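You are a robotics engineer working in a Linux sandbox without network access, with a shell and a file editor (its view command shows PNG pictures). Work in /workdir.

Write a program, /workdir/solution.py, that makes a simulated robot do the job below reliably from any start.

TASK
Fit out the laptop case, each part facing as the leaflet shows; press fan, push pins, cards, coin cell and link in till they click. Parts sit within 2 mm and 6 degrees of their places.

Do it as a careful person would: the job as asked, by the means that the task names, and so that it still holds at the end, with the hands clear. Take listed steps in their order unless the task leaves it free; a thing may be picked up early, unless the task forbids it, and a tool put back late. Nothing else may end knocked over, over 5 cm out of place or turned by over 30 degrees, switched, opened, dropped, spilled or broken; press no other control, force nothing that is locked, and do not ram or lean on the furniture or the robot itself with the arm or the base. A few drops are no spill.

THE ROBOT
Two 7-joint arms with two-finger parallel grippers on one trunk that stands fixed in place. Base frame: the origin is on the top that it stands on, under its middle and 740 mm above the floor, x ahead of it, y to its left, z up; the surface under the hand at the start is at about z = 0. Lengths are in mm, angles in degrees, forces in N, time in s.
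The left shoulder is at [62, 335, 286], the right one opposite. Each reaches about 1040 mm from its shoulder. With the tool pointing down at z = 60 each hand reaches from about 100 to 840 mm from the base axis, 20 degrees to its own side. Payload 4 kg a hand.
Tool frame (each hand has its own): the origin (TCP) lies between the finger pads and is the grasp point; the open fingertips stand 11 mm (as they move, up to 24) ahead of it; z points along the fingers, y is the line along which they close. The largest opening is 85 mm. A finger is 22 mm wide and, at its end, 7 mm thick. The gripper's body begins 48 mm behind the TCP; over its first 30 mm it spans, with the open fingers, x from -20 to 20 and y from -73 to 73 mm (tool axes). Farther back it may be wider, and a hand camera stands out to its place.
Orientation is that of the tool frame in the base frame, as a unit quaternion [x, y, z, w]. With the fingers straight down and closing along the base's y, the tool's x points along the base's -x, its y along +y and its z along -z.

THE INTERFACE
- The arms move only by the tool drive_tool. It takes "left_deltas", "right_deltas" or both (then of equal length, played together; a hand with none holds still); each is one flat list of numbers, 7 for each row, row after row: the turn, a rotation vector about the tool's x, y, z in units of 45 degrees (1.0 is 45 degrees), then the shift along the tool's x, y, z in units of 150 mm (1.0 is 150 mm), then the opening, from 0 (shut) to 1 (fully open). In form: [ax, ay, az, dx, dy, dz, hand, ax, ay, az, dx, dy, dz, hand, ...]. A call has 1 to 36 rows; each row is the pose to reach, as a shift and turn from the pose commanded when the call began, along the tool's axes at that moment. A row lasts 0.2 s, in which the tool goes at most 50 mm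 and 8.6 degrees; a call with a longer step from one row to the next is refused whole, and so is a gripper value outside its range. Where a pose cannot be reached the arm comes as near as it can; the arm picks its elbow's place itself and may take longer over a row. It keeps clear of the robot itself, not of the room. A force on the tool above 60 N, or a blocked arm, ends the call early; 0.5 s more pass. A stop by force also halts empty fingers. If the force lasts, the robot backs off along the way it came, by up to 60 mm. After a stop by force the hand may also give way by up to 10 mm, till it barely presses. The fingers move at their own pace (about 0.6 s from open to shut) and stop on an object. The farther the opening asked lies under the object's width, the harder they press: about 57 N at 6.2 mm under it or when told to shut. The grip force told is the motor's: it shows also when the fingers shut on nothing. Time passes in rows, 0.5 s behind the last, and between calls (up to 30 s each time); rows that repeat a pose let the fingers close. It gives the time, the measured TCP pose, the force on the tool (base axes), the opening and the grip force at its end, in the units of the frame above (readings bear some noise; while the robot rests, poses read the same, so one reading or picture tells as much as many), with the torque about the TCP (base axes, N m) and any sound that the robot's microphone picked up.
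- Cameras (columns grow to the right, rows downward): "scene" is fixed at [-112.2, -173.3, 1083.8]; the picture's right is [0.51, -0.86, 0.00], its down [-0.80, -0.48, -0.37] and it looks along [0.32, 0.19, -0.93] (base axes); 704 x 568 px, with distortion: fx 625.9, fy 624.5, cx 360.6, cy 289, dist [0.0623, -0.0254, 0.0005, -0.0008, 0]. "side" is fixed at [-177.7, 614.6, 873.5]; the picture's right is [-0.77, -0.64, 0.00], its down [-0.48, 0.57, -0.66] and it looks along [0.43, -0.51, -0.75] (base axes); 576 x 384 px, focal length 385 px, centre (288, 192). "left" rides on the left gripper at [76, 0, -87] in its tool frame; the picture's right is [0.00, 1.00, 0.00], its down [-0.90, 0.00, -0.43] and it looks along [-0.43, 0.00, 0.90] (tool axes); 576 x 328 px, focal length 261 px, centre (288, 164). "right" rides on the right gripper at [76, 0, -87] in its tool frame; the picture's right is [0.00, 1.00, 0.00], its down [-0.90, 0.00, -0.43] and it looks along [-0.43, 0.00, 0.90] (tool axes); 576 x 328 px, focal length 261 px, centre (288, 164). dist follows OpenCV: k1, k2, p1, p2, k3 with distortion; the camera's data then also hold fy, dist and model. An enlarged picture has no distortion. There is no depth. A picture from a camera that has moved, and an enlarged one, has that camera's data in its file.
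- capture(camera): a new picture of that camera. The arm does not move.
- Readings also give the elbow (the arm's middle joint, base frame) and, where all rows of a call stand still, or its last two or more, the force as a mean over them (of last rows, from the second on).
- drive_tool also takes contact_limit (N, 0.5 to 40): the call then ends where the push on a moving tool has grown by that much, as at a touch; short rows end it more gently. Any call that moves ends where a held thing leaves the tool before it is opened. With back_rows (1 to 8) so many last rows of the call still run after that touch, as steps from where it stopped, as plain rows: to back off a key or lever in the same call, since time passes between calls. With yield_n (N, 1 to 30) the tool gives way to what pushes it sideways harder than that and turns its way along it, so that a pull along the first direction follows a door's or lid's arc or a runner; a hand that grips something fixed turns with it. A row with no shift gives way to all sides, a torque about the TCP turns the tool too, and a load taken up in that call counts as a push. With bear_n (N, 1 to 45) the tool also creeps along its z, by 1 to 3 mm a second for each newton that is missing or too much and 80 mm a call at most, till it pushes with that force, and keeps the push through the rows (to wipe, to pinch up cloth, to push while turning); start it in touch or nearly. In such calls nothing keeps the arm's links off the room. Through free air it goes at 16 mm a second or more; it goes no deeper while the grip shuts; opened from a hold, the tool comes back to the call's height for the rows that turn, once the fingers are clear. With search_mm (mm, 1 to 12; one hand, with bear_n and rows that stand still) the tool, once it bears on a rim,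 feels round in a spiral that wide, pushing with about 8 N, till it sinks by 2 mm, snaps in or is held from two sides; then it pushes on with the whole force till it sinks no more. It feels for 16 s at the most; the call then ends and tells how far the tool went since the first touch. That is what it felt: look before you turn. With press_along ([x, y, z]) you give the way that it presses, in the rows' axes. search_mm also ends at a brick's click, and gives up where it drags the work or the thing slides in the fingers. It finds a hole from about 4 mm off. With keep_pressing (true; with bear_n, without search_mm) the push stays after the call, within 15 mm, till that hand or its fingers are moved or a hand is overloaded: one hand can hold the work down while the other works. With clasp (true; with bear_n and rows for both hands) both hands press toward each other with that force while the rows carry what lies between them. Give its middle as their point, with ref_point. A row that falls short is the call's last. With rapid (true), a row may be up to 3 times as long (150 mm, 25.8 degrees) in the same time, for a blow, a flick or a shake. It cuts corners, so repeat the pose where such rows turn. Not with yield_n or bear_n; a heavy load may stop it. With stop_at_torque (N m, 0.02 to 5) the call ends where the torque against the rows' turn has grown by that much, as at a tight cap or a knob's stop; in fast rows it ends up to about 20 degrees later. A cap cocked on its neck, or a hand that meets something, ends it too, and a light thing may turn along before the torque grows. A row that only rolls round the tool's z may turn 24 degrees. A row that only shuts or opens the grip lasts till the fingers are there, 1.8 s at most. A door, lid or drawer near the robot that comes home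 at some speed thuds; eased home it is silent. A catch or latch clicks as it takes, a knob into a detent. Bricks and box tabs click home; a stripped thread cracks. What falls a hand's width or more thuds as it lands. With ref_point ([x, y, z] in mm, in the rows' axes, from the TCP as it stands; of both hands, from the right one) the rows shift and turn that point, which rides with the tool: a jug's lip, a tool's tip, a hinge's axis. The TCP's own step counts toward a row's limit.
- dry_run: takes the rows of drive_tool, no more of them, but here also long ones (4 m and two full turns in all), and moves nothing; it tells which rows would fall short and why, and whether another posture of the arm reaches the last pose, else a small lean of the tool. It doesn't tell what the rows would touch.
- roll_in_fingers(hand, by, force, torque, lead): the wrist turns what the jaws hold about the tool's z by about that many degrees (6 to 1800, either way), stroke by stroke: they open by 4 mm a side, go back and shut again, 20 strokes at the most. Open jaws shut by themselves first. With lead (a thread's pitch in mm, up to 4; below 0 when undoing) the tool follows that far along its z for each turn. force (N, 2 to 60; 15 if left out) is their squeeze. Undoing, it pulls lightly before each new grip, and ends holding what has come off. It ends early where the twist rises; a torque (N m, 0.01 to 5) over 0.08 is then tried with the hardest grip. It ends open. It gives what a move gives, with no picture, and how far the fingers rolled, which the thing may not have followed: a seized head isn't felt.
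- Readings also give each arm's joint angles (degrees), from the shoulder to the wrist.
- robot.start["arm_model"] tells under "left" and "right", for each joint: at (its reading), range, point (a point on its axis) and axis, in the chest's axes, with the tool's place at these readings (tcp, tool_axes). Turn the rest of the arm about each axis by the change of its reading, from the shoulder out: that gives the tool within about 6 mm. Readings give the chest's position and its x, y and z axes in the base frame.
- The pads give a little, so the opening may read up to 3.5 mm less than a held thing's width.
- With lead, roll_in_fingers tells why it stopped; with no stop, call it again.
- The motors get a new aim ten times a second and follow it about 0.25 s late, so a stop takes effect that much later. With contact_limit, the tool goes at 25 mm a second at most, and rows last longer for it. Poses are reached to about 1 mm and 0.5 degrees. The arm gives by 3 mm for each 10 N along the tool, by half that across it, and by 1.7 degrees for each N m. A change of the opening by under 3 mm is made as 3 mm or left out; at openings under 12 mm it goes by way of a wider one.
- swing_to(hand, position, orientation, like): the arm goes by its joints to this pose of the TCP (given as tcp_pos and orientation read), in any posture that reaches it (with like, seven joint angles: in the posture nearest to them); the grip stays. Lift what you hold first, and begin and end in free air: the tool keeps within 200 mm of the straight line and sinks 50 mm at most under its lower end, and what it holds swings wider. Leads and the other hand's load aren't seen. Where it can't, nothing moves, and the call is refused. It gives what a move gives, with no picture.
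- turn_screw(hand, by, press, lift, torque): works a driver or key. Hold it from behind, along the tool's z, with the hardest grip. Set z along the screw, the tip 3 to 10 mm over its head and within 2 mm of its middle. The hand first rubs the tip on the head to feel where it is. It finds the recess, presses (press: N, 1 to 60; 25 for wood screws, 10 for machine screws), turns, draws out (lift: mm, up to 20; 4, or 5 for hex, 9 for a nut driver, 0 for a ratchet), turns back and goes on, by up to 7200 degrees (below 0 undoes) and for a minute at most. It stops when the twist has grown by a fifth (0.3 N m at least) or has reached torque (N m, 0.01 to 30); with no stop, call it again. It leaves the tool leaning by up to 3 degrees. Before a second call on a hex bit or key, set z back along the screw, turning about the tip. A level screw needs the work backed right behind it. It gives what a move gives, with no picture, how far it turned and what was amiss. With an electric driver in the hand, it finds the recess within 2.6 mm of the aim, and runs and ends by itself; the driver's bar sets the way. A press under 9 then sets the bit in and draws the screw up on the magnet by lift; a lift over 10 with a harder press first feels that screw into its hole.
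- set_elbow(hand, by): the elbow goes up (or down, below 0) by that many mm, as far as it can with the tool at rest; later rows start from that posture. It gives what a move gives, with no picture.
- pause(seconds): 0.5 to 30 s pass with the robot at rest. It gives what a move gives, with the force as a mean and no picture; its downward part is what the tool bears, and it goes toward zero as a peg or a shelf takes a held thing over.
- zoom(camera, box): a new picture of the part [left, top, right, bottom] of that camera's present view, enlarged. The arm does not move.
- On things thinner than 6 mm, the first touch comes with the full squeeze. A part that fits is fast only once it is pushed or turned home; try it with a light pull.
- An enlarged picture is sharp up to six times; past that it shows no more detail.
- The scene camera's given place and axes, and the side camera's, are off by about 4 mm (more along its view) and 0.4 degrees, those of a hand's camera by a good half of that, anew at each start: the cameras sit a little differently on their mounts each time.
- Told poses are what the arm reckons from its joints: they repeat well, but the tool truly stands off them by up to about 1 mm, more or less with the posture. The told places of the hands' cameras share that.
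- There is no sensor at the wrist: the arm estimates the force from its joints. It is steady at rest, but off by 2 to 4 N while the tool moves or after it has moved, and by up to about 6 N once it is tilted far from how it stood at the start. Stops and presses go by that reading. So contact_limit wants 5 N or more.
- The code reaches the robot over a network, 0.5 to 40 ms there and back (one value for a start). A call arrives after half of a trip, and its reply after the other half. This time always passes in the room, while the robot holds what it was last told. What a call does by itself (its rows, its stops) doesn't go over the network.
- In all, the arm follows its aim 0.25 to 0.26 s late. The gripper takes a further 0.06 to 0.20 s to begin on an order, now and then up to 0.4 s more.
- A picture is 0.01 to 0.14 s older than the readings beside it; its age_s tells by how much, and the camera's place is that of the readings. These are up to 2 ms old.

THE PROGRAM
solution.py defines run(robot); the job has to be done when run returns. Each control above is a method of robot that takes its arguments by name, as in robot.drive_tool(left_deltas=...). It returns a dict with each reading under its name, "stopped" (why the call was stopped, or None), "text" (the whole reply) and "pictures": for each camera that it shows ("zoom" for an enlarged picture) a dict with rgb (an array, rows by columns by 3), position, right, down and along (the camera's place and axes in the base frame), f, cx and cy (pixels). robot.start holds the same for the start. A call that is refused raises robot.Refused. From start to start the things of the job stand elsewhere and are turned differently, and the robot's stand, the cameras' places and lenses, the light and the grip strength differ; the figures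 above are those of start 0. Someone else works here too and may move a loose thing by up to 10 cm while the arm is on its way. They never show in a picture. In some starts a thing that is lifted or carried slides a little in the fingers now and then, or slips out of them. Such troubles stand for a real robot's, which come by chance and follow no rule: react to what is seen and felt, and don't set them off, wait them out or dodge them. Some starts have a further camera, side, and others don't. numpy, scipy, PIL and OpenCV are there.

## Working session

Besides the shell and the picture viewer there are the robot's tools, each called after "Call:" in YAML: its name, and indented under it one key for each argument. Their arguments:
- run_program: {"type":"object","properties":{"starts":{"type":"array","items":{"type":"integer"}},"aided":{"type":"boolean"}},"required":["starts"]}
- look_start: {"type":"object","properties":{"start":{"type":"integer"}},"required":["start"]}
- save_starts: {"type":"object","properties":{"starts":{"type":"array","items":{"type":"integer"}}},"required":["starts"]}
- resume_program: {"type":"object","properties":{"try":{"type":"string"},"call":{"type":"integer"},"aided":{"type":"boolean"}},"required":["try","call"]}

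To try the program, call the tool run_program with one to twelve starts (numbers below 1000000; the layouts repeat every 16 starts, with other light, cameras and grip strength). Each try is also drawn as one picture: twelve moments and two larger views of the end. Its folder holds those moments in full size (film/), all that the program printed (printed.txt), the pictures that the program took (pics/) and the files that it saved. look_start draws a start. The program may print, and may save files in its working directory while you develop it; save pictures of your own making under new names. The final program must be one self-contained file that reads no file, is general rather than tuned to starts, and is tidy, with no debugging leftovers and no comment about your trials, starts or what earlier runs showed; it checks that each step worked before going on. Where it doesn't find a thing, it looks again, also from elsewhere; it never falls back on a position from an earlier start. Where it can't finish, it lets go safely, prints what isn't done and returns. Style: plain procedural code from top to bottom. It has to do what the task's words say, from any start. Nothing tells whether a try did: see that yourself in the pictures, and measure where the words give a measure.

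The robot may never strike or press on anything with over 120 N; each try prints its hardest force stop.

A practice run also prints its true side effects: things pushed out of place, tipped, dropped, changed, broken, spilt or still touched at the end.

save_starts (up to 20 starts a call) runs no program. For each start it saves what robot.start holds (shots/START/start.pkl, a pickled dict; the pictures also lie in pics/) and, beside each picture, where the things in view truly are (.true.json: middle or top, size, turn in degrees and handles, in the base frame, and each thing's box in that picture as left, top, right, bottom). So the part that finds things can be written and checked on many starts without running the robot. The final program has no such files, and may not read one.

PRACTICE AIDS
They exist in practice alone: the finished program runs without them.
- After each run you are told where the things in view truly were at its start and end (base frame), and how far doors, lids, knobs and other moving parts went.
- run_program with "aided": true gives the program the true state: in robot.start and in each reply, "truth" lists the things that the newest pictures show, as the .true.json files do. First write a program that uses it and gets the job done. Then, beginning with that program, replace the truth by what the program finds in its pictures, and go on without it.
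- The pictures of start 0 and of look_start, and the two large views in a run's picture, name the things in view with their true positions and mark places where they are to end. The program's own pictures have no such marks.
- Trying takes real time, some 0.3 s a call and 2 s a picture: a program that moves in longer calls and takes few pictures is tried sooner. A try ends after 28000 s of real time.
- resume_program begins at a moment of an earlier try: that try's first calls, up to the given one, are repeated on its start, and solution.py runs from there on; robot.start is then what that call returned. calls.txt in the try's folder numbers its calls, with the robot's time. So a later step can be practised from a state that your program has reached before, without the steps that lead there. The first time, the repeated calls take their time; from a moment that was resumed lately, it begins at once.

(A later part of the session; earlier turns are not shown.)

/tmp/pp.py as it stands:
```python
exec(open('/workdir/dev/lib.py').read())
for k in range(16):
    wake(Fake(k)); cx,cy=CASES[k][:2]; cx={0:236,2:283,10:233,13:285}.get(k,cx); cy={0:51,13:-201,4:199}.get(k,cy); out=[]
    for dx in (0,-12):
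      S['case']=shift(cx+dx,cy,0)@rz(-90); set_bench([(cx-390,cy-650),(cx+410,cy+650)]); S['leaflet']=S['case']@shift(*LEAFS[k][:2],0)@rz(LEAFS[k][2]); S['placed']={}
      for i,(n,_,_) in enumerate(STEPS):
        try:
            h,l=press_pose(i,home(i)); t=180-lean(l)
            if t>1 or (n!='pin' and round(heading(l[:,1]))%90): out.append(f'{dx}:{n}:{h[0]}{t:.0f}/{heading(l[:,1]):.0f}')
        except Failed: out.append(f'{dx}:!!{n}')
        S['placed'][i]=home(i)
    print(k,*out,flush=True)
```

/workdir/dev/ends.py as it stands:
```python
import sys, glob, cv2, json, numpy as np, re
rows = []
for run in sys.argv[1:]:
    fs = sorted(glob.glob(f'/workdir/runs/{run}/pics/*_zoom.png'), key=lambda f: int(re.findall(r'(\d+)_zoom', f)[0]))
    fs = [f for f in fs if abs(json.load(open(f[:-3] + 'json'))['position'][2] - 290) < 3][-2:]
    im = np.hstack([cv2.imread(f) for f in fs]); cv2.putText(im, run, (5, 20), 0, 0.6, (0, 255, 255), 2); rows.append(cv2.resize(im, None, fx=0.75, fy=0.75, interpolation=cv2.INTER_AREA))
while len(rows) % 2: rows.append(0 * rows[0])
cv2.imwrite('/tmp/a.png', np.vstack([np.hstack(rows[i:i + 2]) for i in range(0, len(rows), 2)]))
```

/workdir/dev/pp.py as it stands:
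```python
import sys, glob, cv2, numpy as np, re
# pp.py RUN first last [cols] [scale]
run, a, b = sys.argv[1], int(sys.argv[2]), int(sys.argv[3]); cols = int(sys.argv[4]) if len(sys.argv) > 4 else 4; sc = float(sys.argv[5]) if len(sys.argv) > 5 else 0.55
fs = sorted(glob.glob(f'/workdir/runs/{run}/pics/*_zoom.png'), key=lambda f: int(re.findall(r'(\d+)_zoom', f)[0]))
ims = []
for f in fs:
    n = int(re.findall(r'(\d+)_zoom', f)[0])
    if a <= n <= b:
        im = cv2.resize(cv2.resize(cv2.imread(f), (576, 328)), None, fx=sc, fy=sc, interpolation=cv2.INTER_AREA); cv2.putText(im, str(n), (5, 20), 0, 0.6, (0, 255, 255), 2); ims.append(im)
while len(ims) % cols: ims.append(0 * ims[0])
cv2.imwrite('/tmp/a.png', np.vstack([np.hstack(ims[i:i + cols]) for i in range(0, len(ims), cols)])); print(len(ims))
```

View /tmp/b.png

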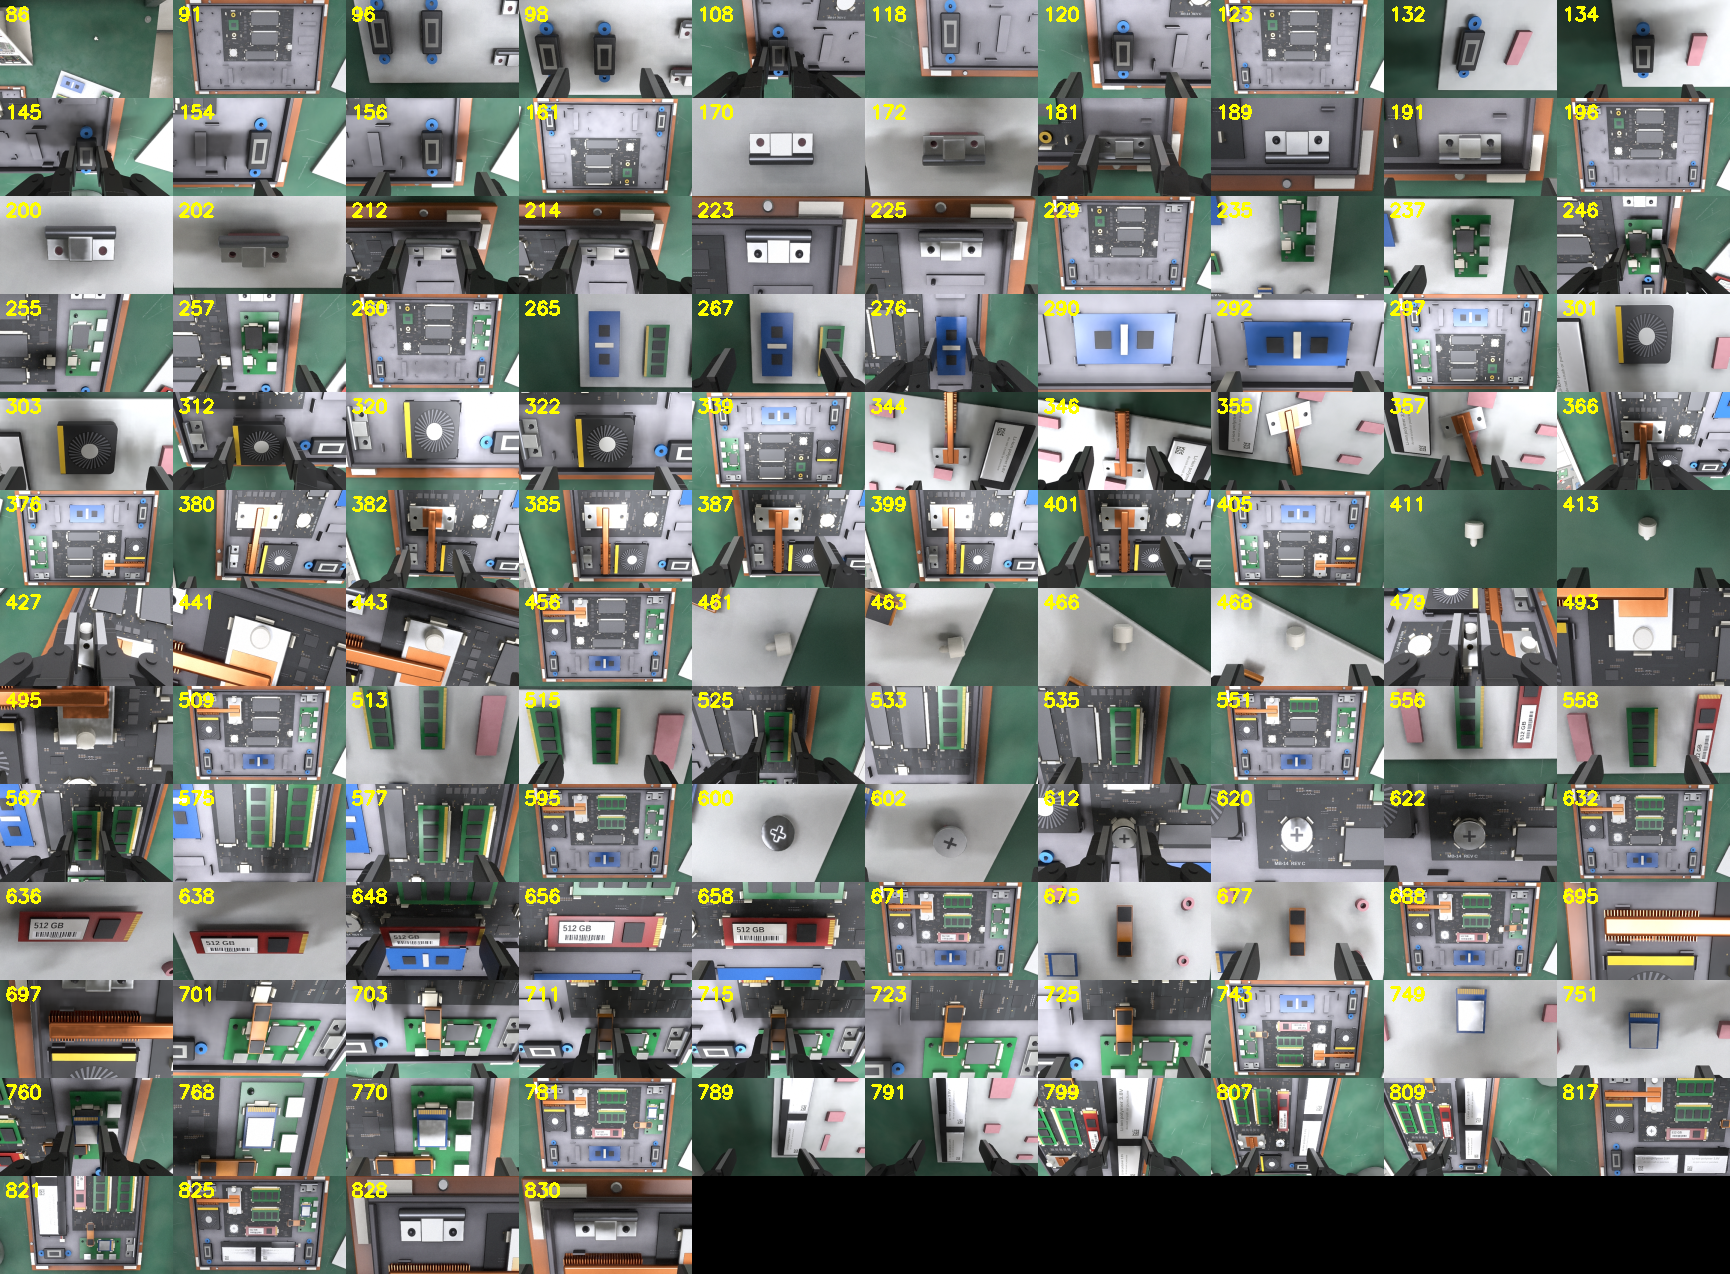

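View /tmp/a.png

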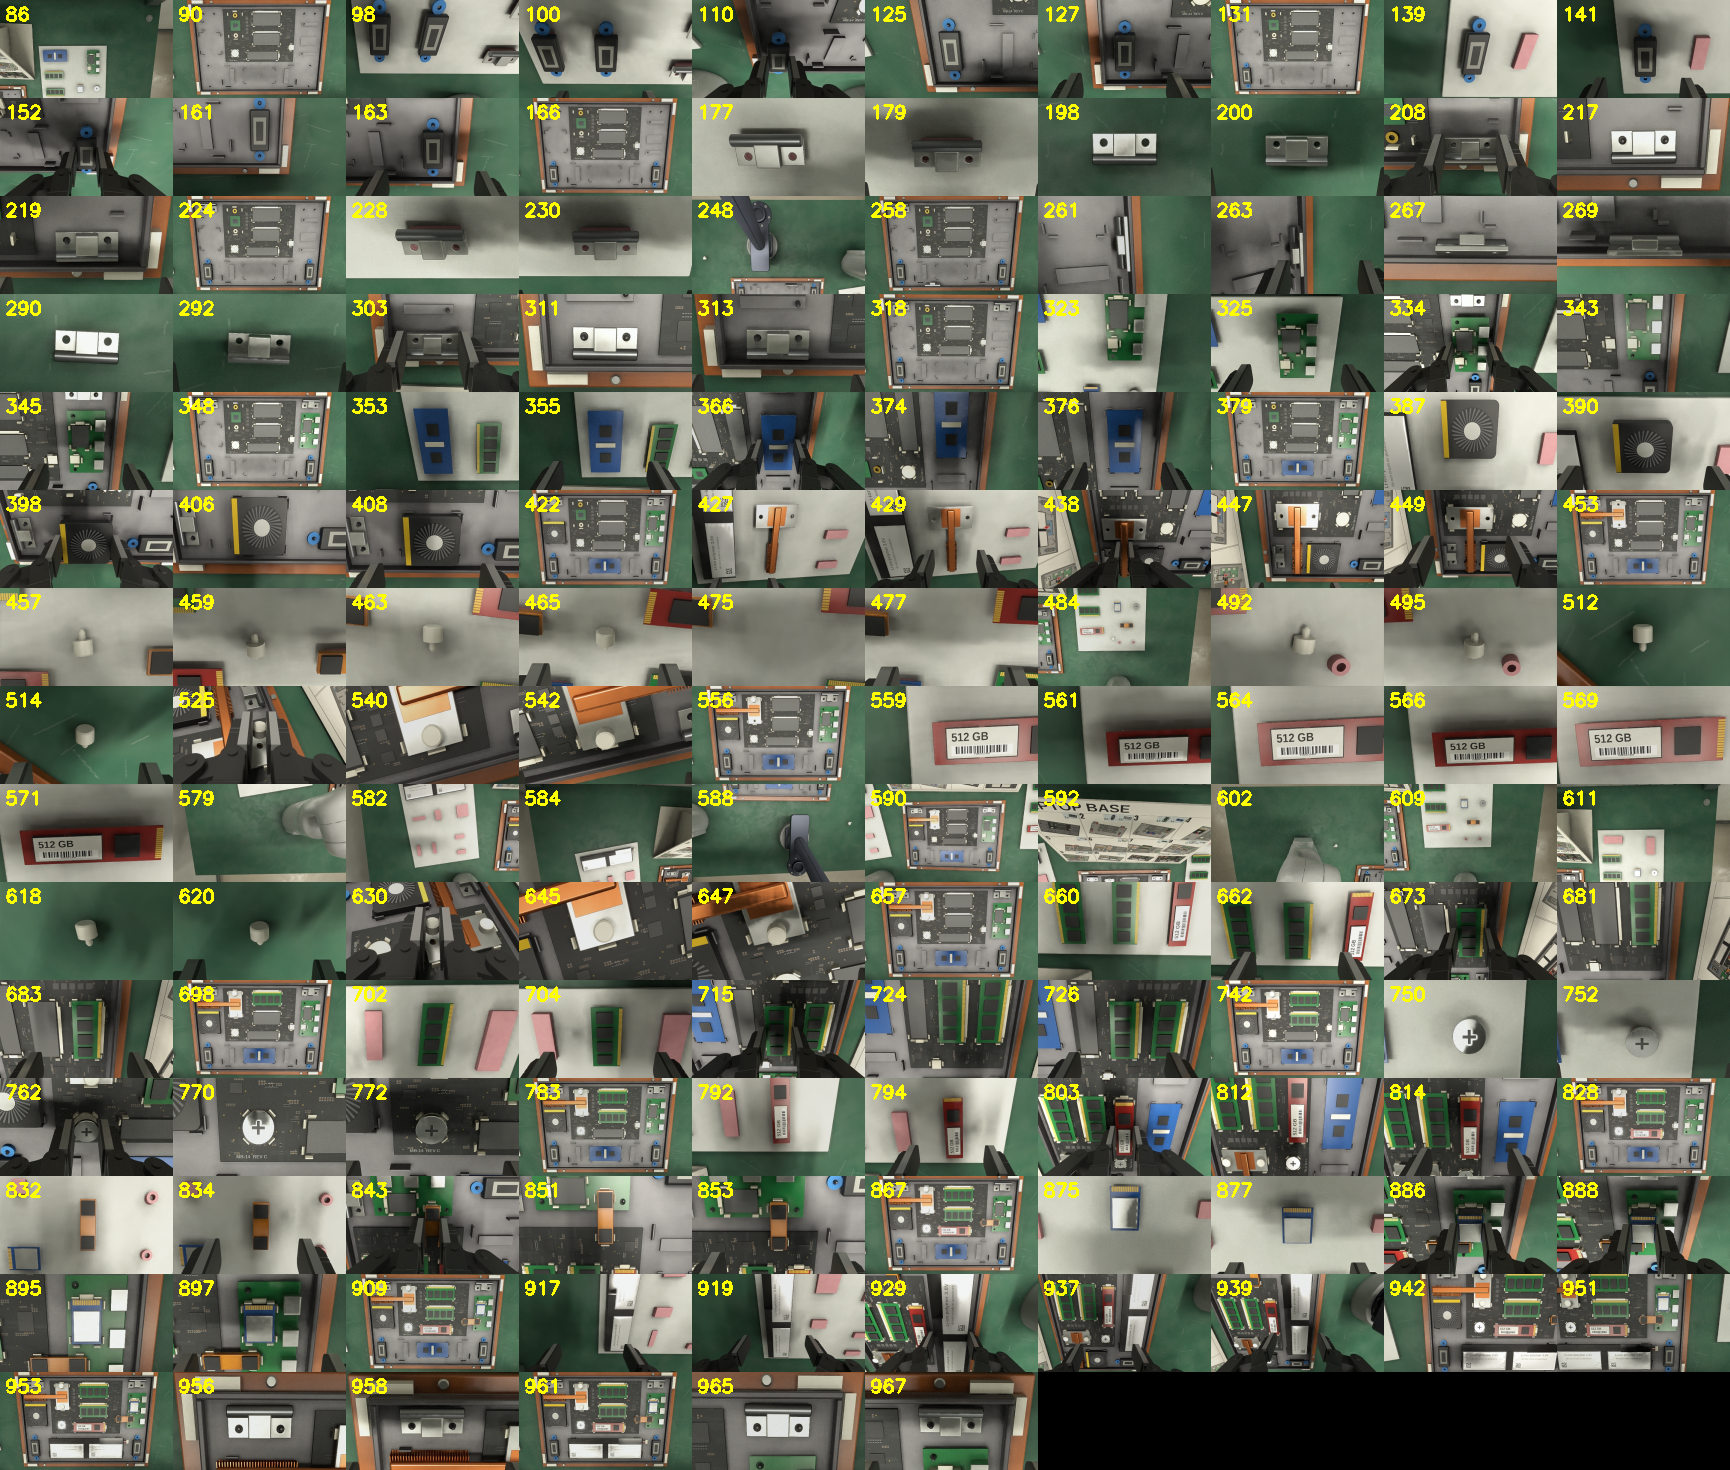

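```bash
cd /workdir && python3 dev/pp.py 049_start318 85 880 11 0.27; cp /tmp/a.png /tmp/b.png; python3 dev/pp.py 048_start310 85 870 11 0.27
```

```text
132
132
```

View /tmp/b.png

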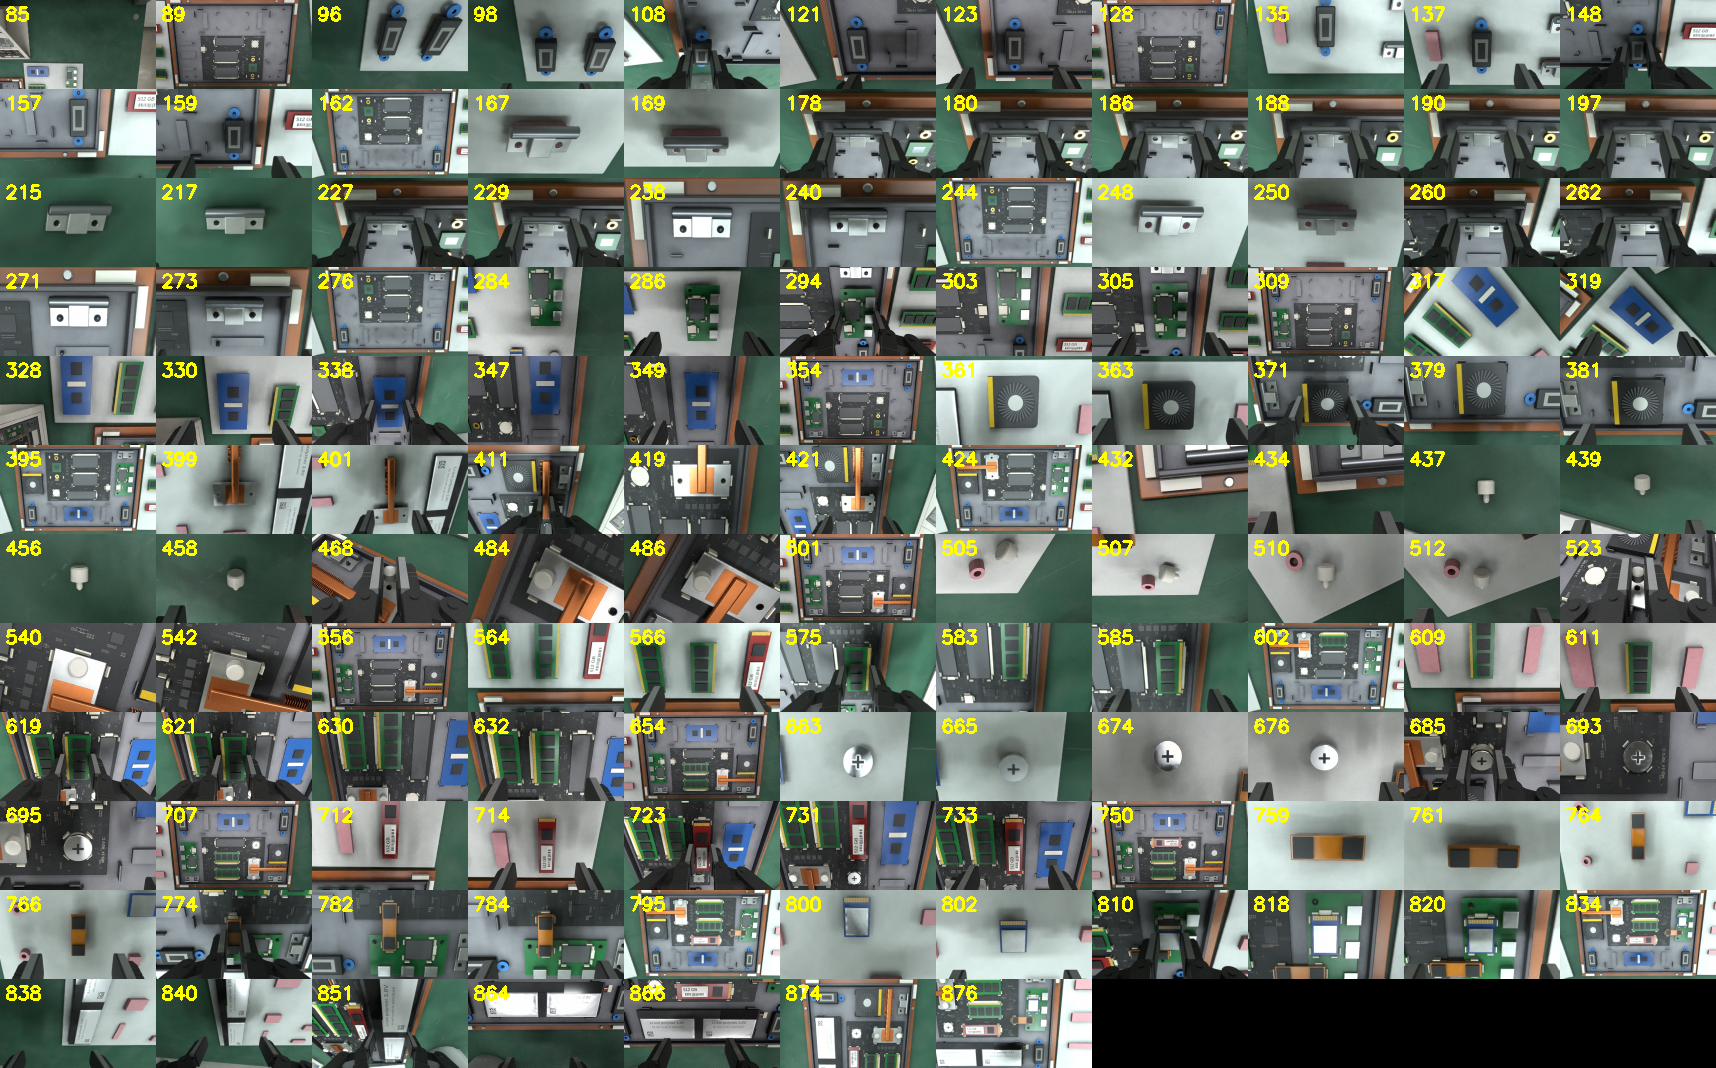

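View /tmp/a.png

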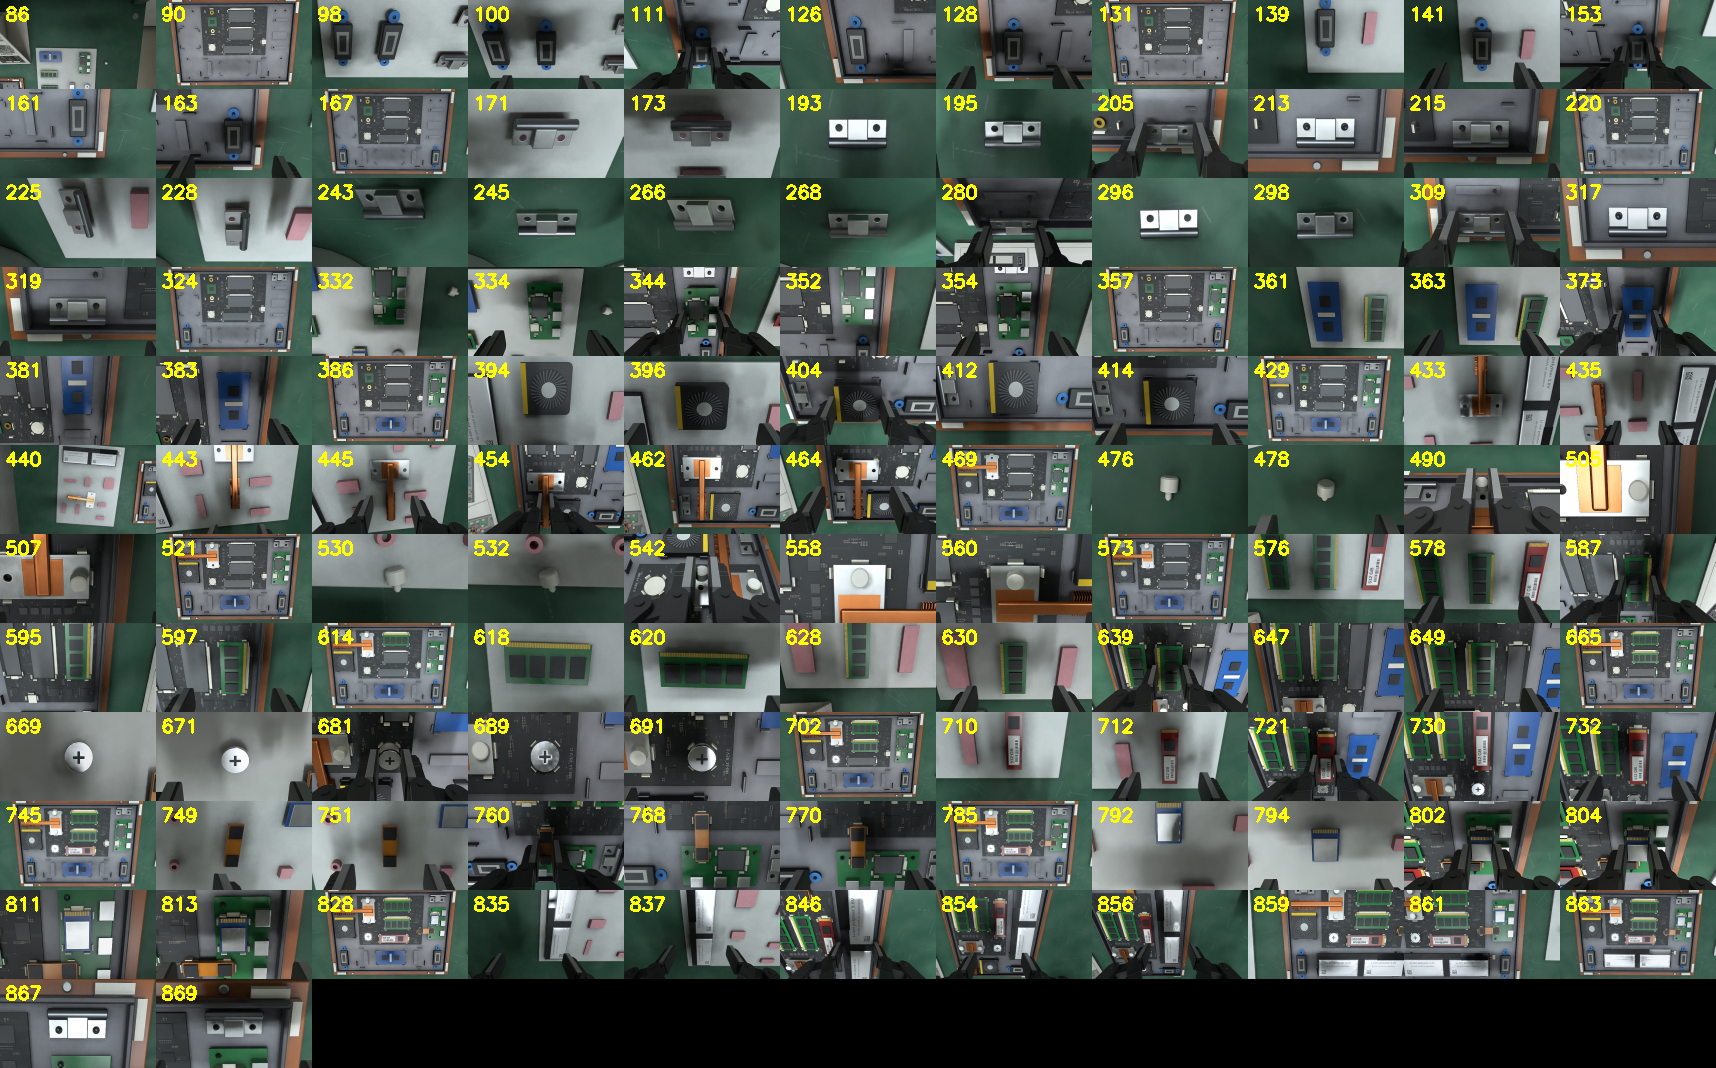

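Call:
run_program:
  starts: [5008,5009,5010,5011,5012,5013,5014,5015]

```text
start 5008: the program ran to its end; ended at 1425 s after 801 calls; force stops 0; side effects: none; picture: runs/050_start5008/film.png
truly, at the start (base frame, mm): blue touchpad board middle [419.0, -238.0, 15.0], turned -88.0 degrees; long battery pack middle [410.0, 402.0, 16.0], turned -92.0 degrees; laptop speaker middle [218.0, 501.0, 18.0], turned -92.0 degrees; lid hinge middle [240.0, 350.0, 18.0], turned -92.0 degrees; laptop speaker middle [216.0, 445.0, 18.0], turned -92.0 degrees; lid hinge middle [186.0, 352.0, 18.0], turned -92.0 degrees; copper heat sink middle [6.0, 153.0, 6.0], turned 76.0 degrees; green port board middle [400.0, -373.0, 17.0], turned -88.0 degrees; cooling fan middle [319.0, 329.0, 18.0], turned -92.0 degrees; push pin middle [391.0, -96.0, 6.0], turned 44.0 degrees; push pin middle [380.0, -427.0, 6.0], turned -64.0 degrees; green memory module middle [349.0, -232.0, 15.0], turned -88.0 degrees; green memory module middle [285.0, -234.0, 15.0], turned 92.0 degrees; red storage card middle [224.0, -242.0, 15.0], turned -88.0 degrees; coin cell middle [304.0, -390.0, 15.0], turned -88.0 degrees; radio card middle [302.0, -328.0, 15.0], turned -88.0 degrees
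truly, at the end (base frame, mm): blue touchpad board middle [170.0, 50.0, 13.0], turned -90.0 degrees; long battery pack middle [169.0, 44.0, 19.0], turned -90.0 degrees; laptop speaker middle [170.0, -84.0, 16.0], turned -90.0 degrees; lid hinge middle [327.0, 172.0, 16.0], turned -90.0 degrees; laptop speaker middle [170.0, 184.0, 16.0], turned -90.0 degrees; lid hinge middle [327.0, -72.0, 16.0], turned -90.0 degrees; copper heat sink middle [295.0, 146.0, 17.0], turned -90.0 degrees; green port board middle [264.0, -75.0, 17.0], turned -90.0 degrees; cooling fan middle [254.0, 174.0, 16.0], turned -90.0 degrees; push pin middle [319.0, 108.0, 21.0], turned -101.0 degrees; push pin middle [273.0, 108.0, 21.0], turned 119.0 degrees; green memory module middle [263.0, 32.0, 17.0], turned -90.0 degrees; green memory module middle [309.0, 32.0, 17.0], turned -90.0 degrees; red storage card middle [223.0, 42.0, 17.0], turned -90.0 degrees; coin cell middle [230.0, 112.0, 17.0], turned -81.0 degrees; radio card middle [275.0, -68.0, 19.0], turned -90.0 degrees
trying again: stopped on the way
trying again: stopped on the way up
all parts are in

start 5009: the program ran to its end; ended at 1363 s after 782 calls; force stops 0; side effects: none; picture: runs/050_start5009/film.png
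truly, at the start (base frame, mm): blue touchpad board middle [432.0, -53.0, 15.0], turned -90.0 degrees; long battery pack middle [345.0, 567.0, 16.0], turned -78.0 degrees; laptop speaker middle [134.0, 616.0, 18.0], turned -78.0 degrees; lid hinge middle [192.0, 475.0, 18.0], turned -78.0 degrees; laptop speaker middle [145.0, 561.0, 18.0], turned -78.0 degrees; lid hinge middle [139.0, 464.0, 18.0], turned -78.0 degrees; copper heat sink middle [249.0, 592.0, 16.0], turned -78.0 degrees; green port board middle [408.0, -186.0, 17.0], turned -90.0 degrees; cooling fan middle [275.0, 475.0, 18.0], turned -78.0 degrees; push pin middle [437.0, -259.0, 6.0], turned 41.0 degrees; push pin middle [494.0, -294.0, 6.0], turned -26.0 degrees; green memory module middle [363.0, -44.0, 15.0], turned -90.0 degrees; green memory module middle [299.0, -44.0, 15.0], turned 90.0 degrees; red storage card middle [237.0, -49.0, 15.0], turned -90.0 degrees; coin cell middle [312.0, -200.0, 15.0], turned -90.0 degrees; radio card middle [312.0, -138.0, 15.0], turned -90.0 degrees
truly, at the end (base frame, mm): blue touchpad board middle [219.0, 200.0, 13.0], turned -90.0 degrees; long battery pack middle [219.0, 194.0, 18.0], turned -90.0 degrees; laptop speaker middle [219.0, 66.0, 16.0], turned -90.0 degrees; lid hinge middle [377.0, 322.0, 16.0], turned -90.0 degrees; laptop speaker middle [219.0, 335.0, 16.0], turned -90.0 degrees; lid hinge middle [377.0, 78.0, 16.0], turned -91.0 degrees; copper heat sink middle [345.0, 296.0, 17.0], turned -90.0 degrees; green port board middle [313.0, 76.0, 17.0], turned -90.0 degrees; cooling fan middle [303.0, 324.0, 16.0], turned -90.0 degrees; push pin middle [322.0, 258.0, 21.0], turned -85.0 degrees; push pin middle [368.0, 258.0,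 21.0], turned -93.0 degrees; green memory module middle [359.0, 182.0, 17.0], turned -90.0 degrees; green memory module middle [313.0, 182.0, 17.0], turned -90.0 degrees; red storage card middle [273.0, 192.0, 17.0], turned -90.0 degrees; coin cell middle [279.0, 262.0, 17.0], turned -89.0 degrees; radio card middle [324.0, 83.0, 19.0], turned -91.0 degrees
trying again: the part did not go into its seat
trying again: the part is not home
all parts are in

start 5010: the program ran to its end; ended at 1305 s after 779 calls; force stops 0; side effects: none; picture: runs/050_start5010/film.png
truly, at the start (base frame, mm): blue touchpad board middle [462.0, -292.0, 15.0], turned -90.0 degrees; long battery pack middle [484.0, 363.0, 16.0], turned -89.0 degrees; laptop speaker middle [286.0, 452.0, 18.0], turned -89.0 degrees; lid hinge middle [316.0, 302.0, 18.0], turned -89.0 degrees; laptop speaker middle [287.0, 396.0, 18.0], turned -89.0 degrees; lid hinge middle [262.0, 302.0, 18.0], turned -89.0 degrees; copper heat sink middle [390.0, 467.0, 12.0], turned -85.0 degrees; green port board middle [439.0, -426.0, 17.0], turned -90.0 degrees; cooling fan middle [397.0, 286.0, 18.0], turned -89.0 degrees; push pin middle [553.0, -472.0, 6.0], turned 79.0 degrees; push pin middle [39.0, -162.0, 6.0], turned -133.0 degrees; green memory module middle [393.0, -284.0, 15.0], turned -90.0 degrees; green memory module middle [329.0, -284.0, 15.0], turned 90.0 degrees; red storage card middle [267.0, -290.0, 15.0], turned -90.0 degrees; coin cell middle [343.0, -440.0, 15.0], turned -90.0 degrees; radio card middle [343.0, -378.0, 15.0], turned -90.0 degrees
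truly, at the end (base frame, mm): blue touchpad board middle [219.0, 0.0, 13.0], turned -90.0 degrees; long battery pack middle [220.0, -6.0, 18.0], turned -90.0 degrees; laptop speaker middle [219.0, 134.0, 16.0], turned -90.0 degrees; lid hinge middle [377.0, -122.0, 16.0], turned -90.0 degrees; laptop speaker middle [219.0, -134.0, 16.0], turned -90.0 degrees; lid hinge middle [377.0, 122.0, 16.0], turned -90.0 degrees; copper heat sink middle [346.0, 97.0, 17.0], turned -90.0 degrees; green port board middle [313.0, -125.0, 17.0], turned -90.0 degrees; cooling fan middle [303.0, 124.0, 16.0], turned -90.0 degrees; push pin middle [368.0, 58.0, 21.0], turned -180.0 degrees; push pin middle [322.0, 58.0, 21.0], turned -102.0 degrees; green memory module middle [313.0, -18.0, 17.0], turned -90.0 degrees; green memory module middle [359.0, -18.0, 17.0], turned -90.0 degrees; red storage card middle [273.0, -8.0, 17.0], turned -90.0 degrees; coin cell middle [279.0, 62.0, 17.0], turned -90.0 degrees; radio card middle [324.0, -118.0, 19.0], turned -88.0 degrees
trying again: stopped on the way up
trying again: stopped on the way
trying again: the part was not lifted
all parts are in

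start 5011: the program ran to its end; ended at 1320 s after 767 calls; force stops 0; side effects: none; picture: runs/050_start5011/film.png
truly, at the start (base frame, mm): blue touchpad board middle [484.0, -294.0, 15.0], turned -87.0 degrees; long battery pack middle [456.0, 366.0, 16.0], turned -91.0 degrees; laptop speaker middle [261.0, 462.0, 18.0], turned -91.0 degrees; lid hinge middle [286.0, 311.0, 18.0], turned -91.0 degrees; laptop speaker middle [260.0, 406.0, 18.0], turned -91.0 degrees; lid hinge middle [232.0, 312.0, 18.0], turned -91.0 degrees; copper heat sink middle [30.0, 149.0, 6.0], turned 99.0 degrees; green port board middle [467.0, -429.0, 17.0], turned -87.0 degrees; cooling fan middle [367.0, 292.0, 18.0], turned -91.0 degrees; push pin middle [438.0, -189.0, 6.0], turned 107.0 degrees; push pin middle [271.0, -531.0, 6.0], turned -57.0 degrees; green memory module middle [414.0, -290.0, 15.0], turned -87.0 degrees; green memory module middle [351.0, -293.0, 15.0], turned 93.0 degrees; red storage card middle [289.0, -301.0, 15.0], turned -87.0 degrees; coin cell middle [372.0, -448.0, 15.0], turned -87.0 degrees; radio card middle [369.0, -386.0, 15.0], turned -87.0 degrees
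truly, at the end (base frame, mm): blue touchpad board middle [219.0, 0.0, 13.0], turned -90.0 degrees; long battery pack middle [219.0, -6.0, 19.0], turned -90.0 degrees; laptop speaker middle [219.0, -133.0, 16.0], turned -90.0 degrees; lid hinge middle [377.0, -121.0, 16.0], turned -89.0 degrees; laptop speaker middle [219.0, 134.0, 16.0], turned -90.0 degrees; lid hinge middle [377.0, 123.0, 16.0], turned -91.0 degrees; copper heat sink middle [345.0, 96.0, 17.0], turned -90.0 degrees; green port board middle [313.0, -125.0, 17.0], turned -90.0 degrees; cooling fan middle [303.0, 124.0, 16.0], turned -90.0 degrees; push pin middle [368.0, 58.0, 21.0], turned 164.0 degrees; push pin middle [322.0, 58.0, 21.0], turned -62.0 degrees; green memory module middle [313.0, -18.0, 17.0], turned -90.0 degrees; green memory module middle [359.0, -18.0, 17.0], turned -90.0 degrees; red storage card middle [273.0, -8.0, 17.0], turned -90.0 degrees; coin cell middle [279.0, 62.0, 17.0], turned -90.0 degrees; radio card middle [324.0, -118.0, 19.0], turned -90.0 degrees
all parts are in

start 5012: the program ran to its end; ended at 1554 s after 848 calls; force stops 0; side effects: none; picture: runs/050_start5012/film.png
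truly, at the start (base frame, mm): blue touchpad board middle [412.0, -126.0, 15.0], turned -95.0 degrees; long battery pack middle [328.0, 546.0, 16.0], turned -103.0 degrees; laptop speaker middle [158.0, 680.0, 18.0], turned -103.0 degrees; lid hinge middle [151.0, 528.0, 18.0], turned -103.0 degrees; laptop speaker middle [145.0, 625.0, 18.0], turned -103.0 degrees; lid hinge middle [98.0, 540.0, 18.0], turned -103.0 degrees; copper heat sink middle [270.0, 637.0, 15.0], turned -105.0 degrees; green port board middle [378.0, -258.0, 17.0], turned -95.0 degrees; cooling fan middle [225.0, 492.0, 18.0], turned -103.0 degrees; push pin middle [322.0, -194.0, 12.0], turned 116.0 degrees; green memory module middle [344.0, -112.0, 15.0], turned -95.0 degrees; green memory module middle [280.0, -107.0, 15.0], turned 85.0 degrees; red storage card middle [218.0, -108.0, 15.0], turned -95.0 degrees; coin cell middle [281.0, -264.0, 15.0], turned -95.0 degrees; radio card middle [286.0, -202.0, 15.0], turned -95.0 degrees; orange link connector middle [224.0, -227.0, 16.0], turned -95.0 degrees
truly, at the end (base frame, mm): blue touchpad board middle [220.0, 200.0, 13.0], turned -90.0 degrees; long battery pack middle [219.0, 193.0, 19.0], turned -90.0 degrees; laptop speaker middle [220.0, 66.0, 16.0], turned -90.0 degrees; lid hinge middle [377.0, 78.0, 16.0], turned -91.0 degrees; laptop speaker middle [220.0, 334.0, 16.0], turned -90.0 degrees; lid hinge middle [377.0, 322.0, 16.0], turned -91.0 degrees; copper heat sink middle [345.0, 296.0, 17.0], turned -90.0 degrees; green port board middle [314.0, 75.0, 17.0], turned -90.0 degrees; cooling fan middle [304.0, 324.0, 16.0], turned -90.0 degrees; green memory module middle [360.0, 182.0, 17.0], turned -90.0 degrees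; green memory module middle [314.0, 182.0, 17.0], turned -90.0 degrees; red storage card middle [274.0, 192.0, 17.0], turned -90.0 degrees; coin cell middle [280.0, 262.0, 17.0], turned -90.0 degrees; radio card middle [325.0, 82.0, 19.0], turned -90.0 degrees; orange link connector middle [294.0, 104.0, 20.0], turned -90.0 degrees
trying again: stopped on the way
trying again: stopped on the way
trying again: stopped on the way
all parts are in

start 5013: the program ran to its end; ended at 1500 s after 872 calls; force stops 0; side effects: none; picture: runs/050_start5013/film.png
truly, at the start (base frame, mm): blue touchpad board middle [346.0, -514.0, 15.0], turned -91.0 degrees; long battery pack middle [342.0, 146.0, 16.0], turned -92.0 degrees; laptop speaker middle [149.0, 244.0, 18.0], turned -92.0 degrees; lid hinge middle [172.0, 93.0, 18.0], turned -92.0 degrees; laptop speaker middle [148.0, 188.0, 18.0], turned -92.0 degrees; lid hinge middle [118.0, 95.0, 18.0], turned -92.0 degrees; copper heat sink middle [256.0, 193.0, 16.0], turned -92.0 degrees; green port board middle [322.0, -648.0, 17.0], turned -91.0 degrees; cooling fan middle [252.0, 73.0, 18.0], turned -92.0 degrees; push pin middle [532.0, -433.0, 6.0], turned 109.0 degrees; push pin middle [490.0, -386.0, 6.0], turned 110.0 degrees; green memory module middle [277.0, -506.0, 15.0], turned -91.0 degrees; green memory module middle [213.0, -505.0, 15.0], turned 89.0 degrees; red storage card middle [151.0, -510.0, 15.0], turned -91.0 degrees; coin cell middle [225.0, -661.0, 15.0], turned -91.0 degrees; radio card middle [226.0, -599.0, 15.0], turned -91.0 degrees
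truly, at the end (base frame, mm): blue touchpad board middle [219.0, -201.0, 13.0], turned -90.0 degrees; long battery pack middle [220.0, -207.0, 18.0], turned -90.0 degrees; laptop speaker middle [220.0, -66.0, 16.0], turned -90.0 degrees; lid hinge middle [377.0, -322.0, 16.0], turned -90.0 degrees; laptop speaker middle [220.0, -335.0, 16.0], turned -90.0 degrees; lid hinge middle [377.0, -79.0, 16.0], turned -90.0 degrees; copper heat sink middle [345.0, -104.0, 17.0], turned -90.0 degrees; green port board middle [313.0, -326.0, 17.0], turned -90.0 degrees; cooling fan middle [303.0, -76.0, 16.0], turned -90.0 degrees; push pin middle [322.0, -142.0, 21.0], turned 101.0 degrees; push pin middle [368.0, -142.0, 21.0], turned 96.0 degrees; green memory module middle [359.0, -218.0, 17.0], turned -90.0 degrees; green memory module middle [313.0, -218.0, 17.0], turned -90.0 degrees; red storage card middle [273.0, -208.0, 17.0], turned -90.0 degrees; coin cell middle [279.0, -138.0, 17.0], turned -91.0 degrees; radio card middle [324.0, -319.0, 19.0], turned -90.0 degrees
trying again: the part did not go into its seat
trying again: the part is not home
trying again: the grip did not take
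all parts are in

start 5014: the program ran to its end; ended at 1356 s after 786 calls; force stops 0; side effects: none; picture: runs/050_start5014/film.png
truly, at the start (base frame, mm): blue touchpad board middle [491.0, -192.0, 15.0], turned -91.0 degrees; long battery pack middle [415.0, 454.0, 16.0], turned -94.0 degrees; laptop speaker middle [226.0, 559.0, 18.0], turned -94.0 degrees; lid hinge middle [243.0, 407.0, 18.0], turned -94.0 degrees; laptop speaker middle [222.0, 503.0, 18.0], turned -94.0 degrees; lid hinge middle [189.0, 411.0, 18.0], turned -94.0 degrees; copper heat sink middle [330.0, 504.0, 16.0], turned -94.0 degrees; green port board middle [465.0, -326.0, 17.0], turned -91.0 degrees; cooling fan middle [322.0, 384.0, 18.0], turned -94.0 degrees; push pin middle [464.0, -415.0, 6.0], turned -111.0 degrees; push pin middle [231.0, -288.0, 12.0], turned -165.0 degrees; green memory module middle [422.0, -183.0, 15.0], turned -91.0 degrees; green memory module middle [358.0, -182.0, 15.0], turned 89.0 degrees; red storage card middle [296.0, -186.0, 15.0], turned -91.0 degrees; coin cell middle [369.0, -338.0, 15.0], turned -91.0 degrees; radio card middle [370.0, -276.0, 15.0], turned -91.0 degrees
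truly, at the end (base frame, mm): blue touchpad board middle [219.0, 100.0, 13.0], turned -90.0 degrees; long battery pack middle [219.0, 94.0, 19.0], turned -90.0 degrees; laptop speaker middle [219.0, 234.0, 16.0], turned -90.0 degrees; lid hinge middle [377.0, 222.0, 16.0], turned -90.0 degrees; laptop speaker middle [220.0, -34.0, 16.0], turned -90.0 degrees; lid hinge middle [377.0, -22.0, 16.0], turned -90.0 degrees; copper heat sink middle [346.0, 196.0, 17.0], turned -90.0 degrees; green port board middle [314.0, -25.0, 17.0], turned -90.0 degrees; cooling fan middle [304.0, 224.0, 16.0], turned -90.0 degrees; push pin middle [368.0, 158.0, 21.0], turned 168.0 degrees; push pin middle [322.0, 158.0, 21.0], turned -106.0 degrees; green memory module middle [359.0, 82.0, 17.0], turned -90.0 degrees; green memory module middle [313.0, 82.0, 17.0], turned -90.0 degrees; red storage card middle [273.0, 92.0, 17.0], turned -90.0 degrees; coin cell middle [279.0, 162.0, 17.0], turned -91.0 degrees; radio card middle [325.0, -18.0, 19.0], turned -90.0 degrees
trying again: the grip did not take
all parts are in

start 5015: the program ran to its end; ended at 1401 s after 794 calls; force stops 0; side effects: none; picture: runs/050_start5015/film.png
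truly, at the start (base frame, mm): blue touchpad board middle [438.0, -171.0, 15.0], turned -92.0 degrees; long battery pack middle [391.0, 414.0, 16.0], turned -90.0 degrees; laptop speaker middle [195.0, 505.0, 18.0], turned -90.0 degrees; lid hinge middle [223.0, 355.0, 18.0], turned -90.0 degrees; laptop speaker middle [195.0, 449.0, 18.0], turned -90.0 degrees; lid hinge middle [169.0, 355.0, 18.0], turned -90.0 degrees; copper heat sink middle [129.0, 622.0, 6.0], turned -166.0 degrees; green port board middle [409.0, -304.0, 17.0], turned -92.0 degrees; cooling fan middle [303.0, 337.0, 18.0], turned -90.0 degrees; push pin middle [329.0, -414.0, 6.0], turned -141.0 degrees; push pin middle [119.0, -160.0, 6.0], turned -30.0 degrees; green memory module middle [369.0, -160.0, 15.0], turned -92.0 degrees; green memory module middle [305.0, -158.0, 15.0], turned 88.0 degrees; red storage card middle [243.0, -161.0, 15.0], turned -92.0 degrees; coin cell middle [313.0, -314.0, 15.0], turned -92.0 degrees; radio card middle [315.0, -252.0, 15.0], turned -92.0 degrees
truly, at the end (base frame, mm): blue touchpad board middle [220.0, 100.0, 13.0], turned -90.0 degrees; long battery pack middle [220.0, 93.0, 19.0], turned -90.0 degrees; laptop speaker middle [220.0, -34.0, 16.0], turned -90.0 degrees; lid hinge middle [378.0, 221.0, 16.0], turned -90.0 degrees; laptop speaker middle [220.0, 234.0, 16.0], turned -90.0 degrees; lid hinge middle [377.0, -23.0, 16.0], turned -90.0 degrees; copper heat sink middle [345.0, 196.0, 17.0], turned -90.0 degrees; green port board middle [314.0, -25.0, 17.0], turned -90.0 degrees; cooling fan middle [304.0, 224.0, 16.0], turned -90.0 degrees; push pin middle [369.0, 158.0, 21.0], turned -176.0 degrees; push pin middle [323.0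, 158.0, 21.0], turned -86.0 degrees; green memory module middle [313.0, 82.0, 17.0], turned -90.0 degrees; green memory module middle [359.0, 82.0, 17.0], turned -90.0 degrees; red storage card middle [273.0, 92.0, 17.0], turned -90.0 degrees; coin cell middle [280.0, 162.0, 17.0], turned -91.0 degrees; radio card middle [325.0, -18.0, 19.0], turned -90.0 degrees
trying again: the arm took another posture
trying again: the grip did not take
all parts are in
```

```bash
cd /workdir && python3 dev/ends.py 050_start5008 050_start5009 050_start5010 050_start5011 050_start5012 050_start5013 050_start5014 050_start5015
```

```text
(no output)
```

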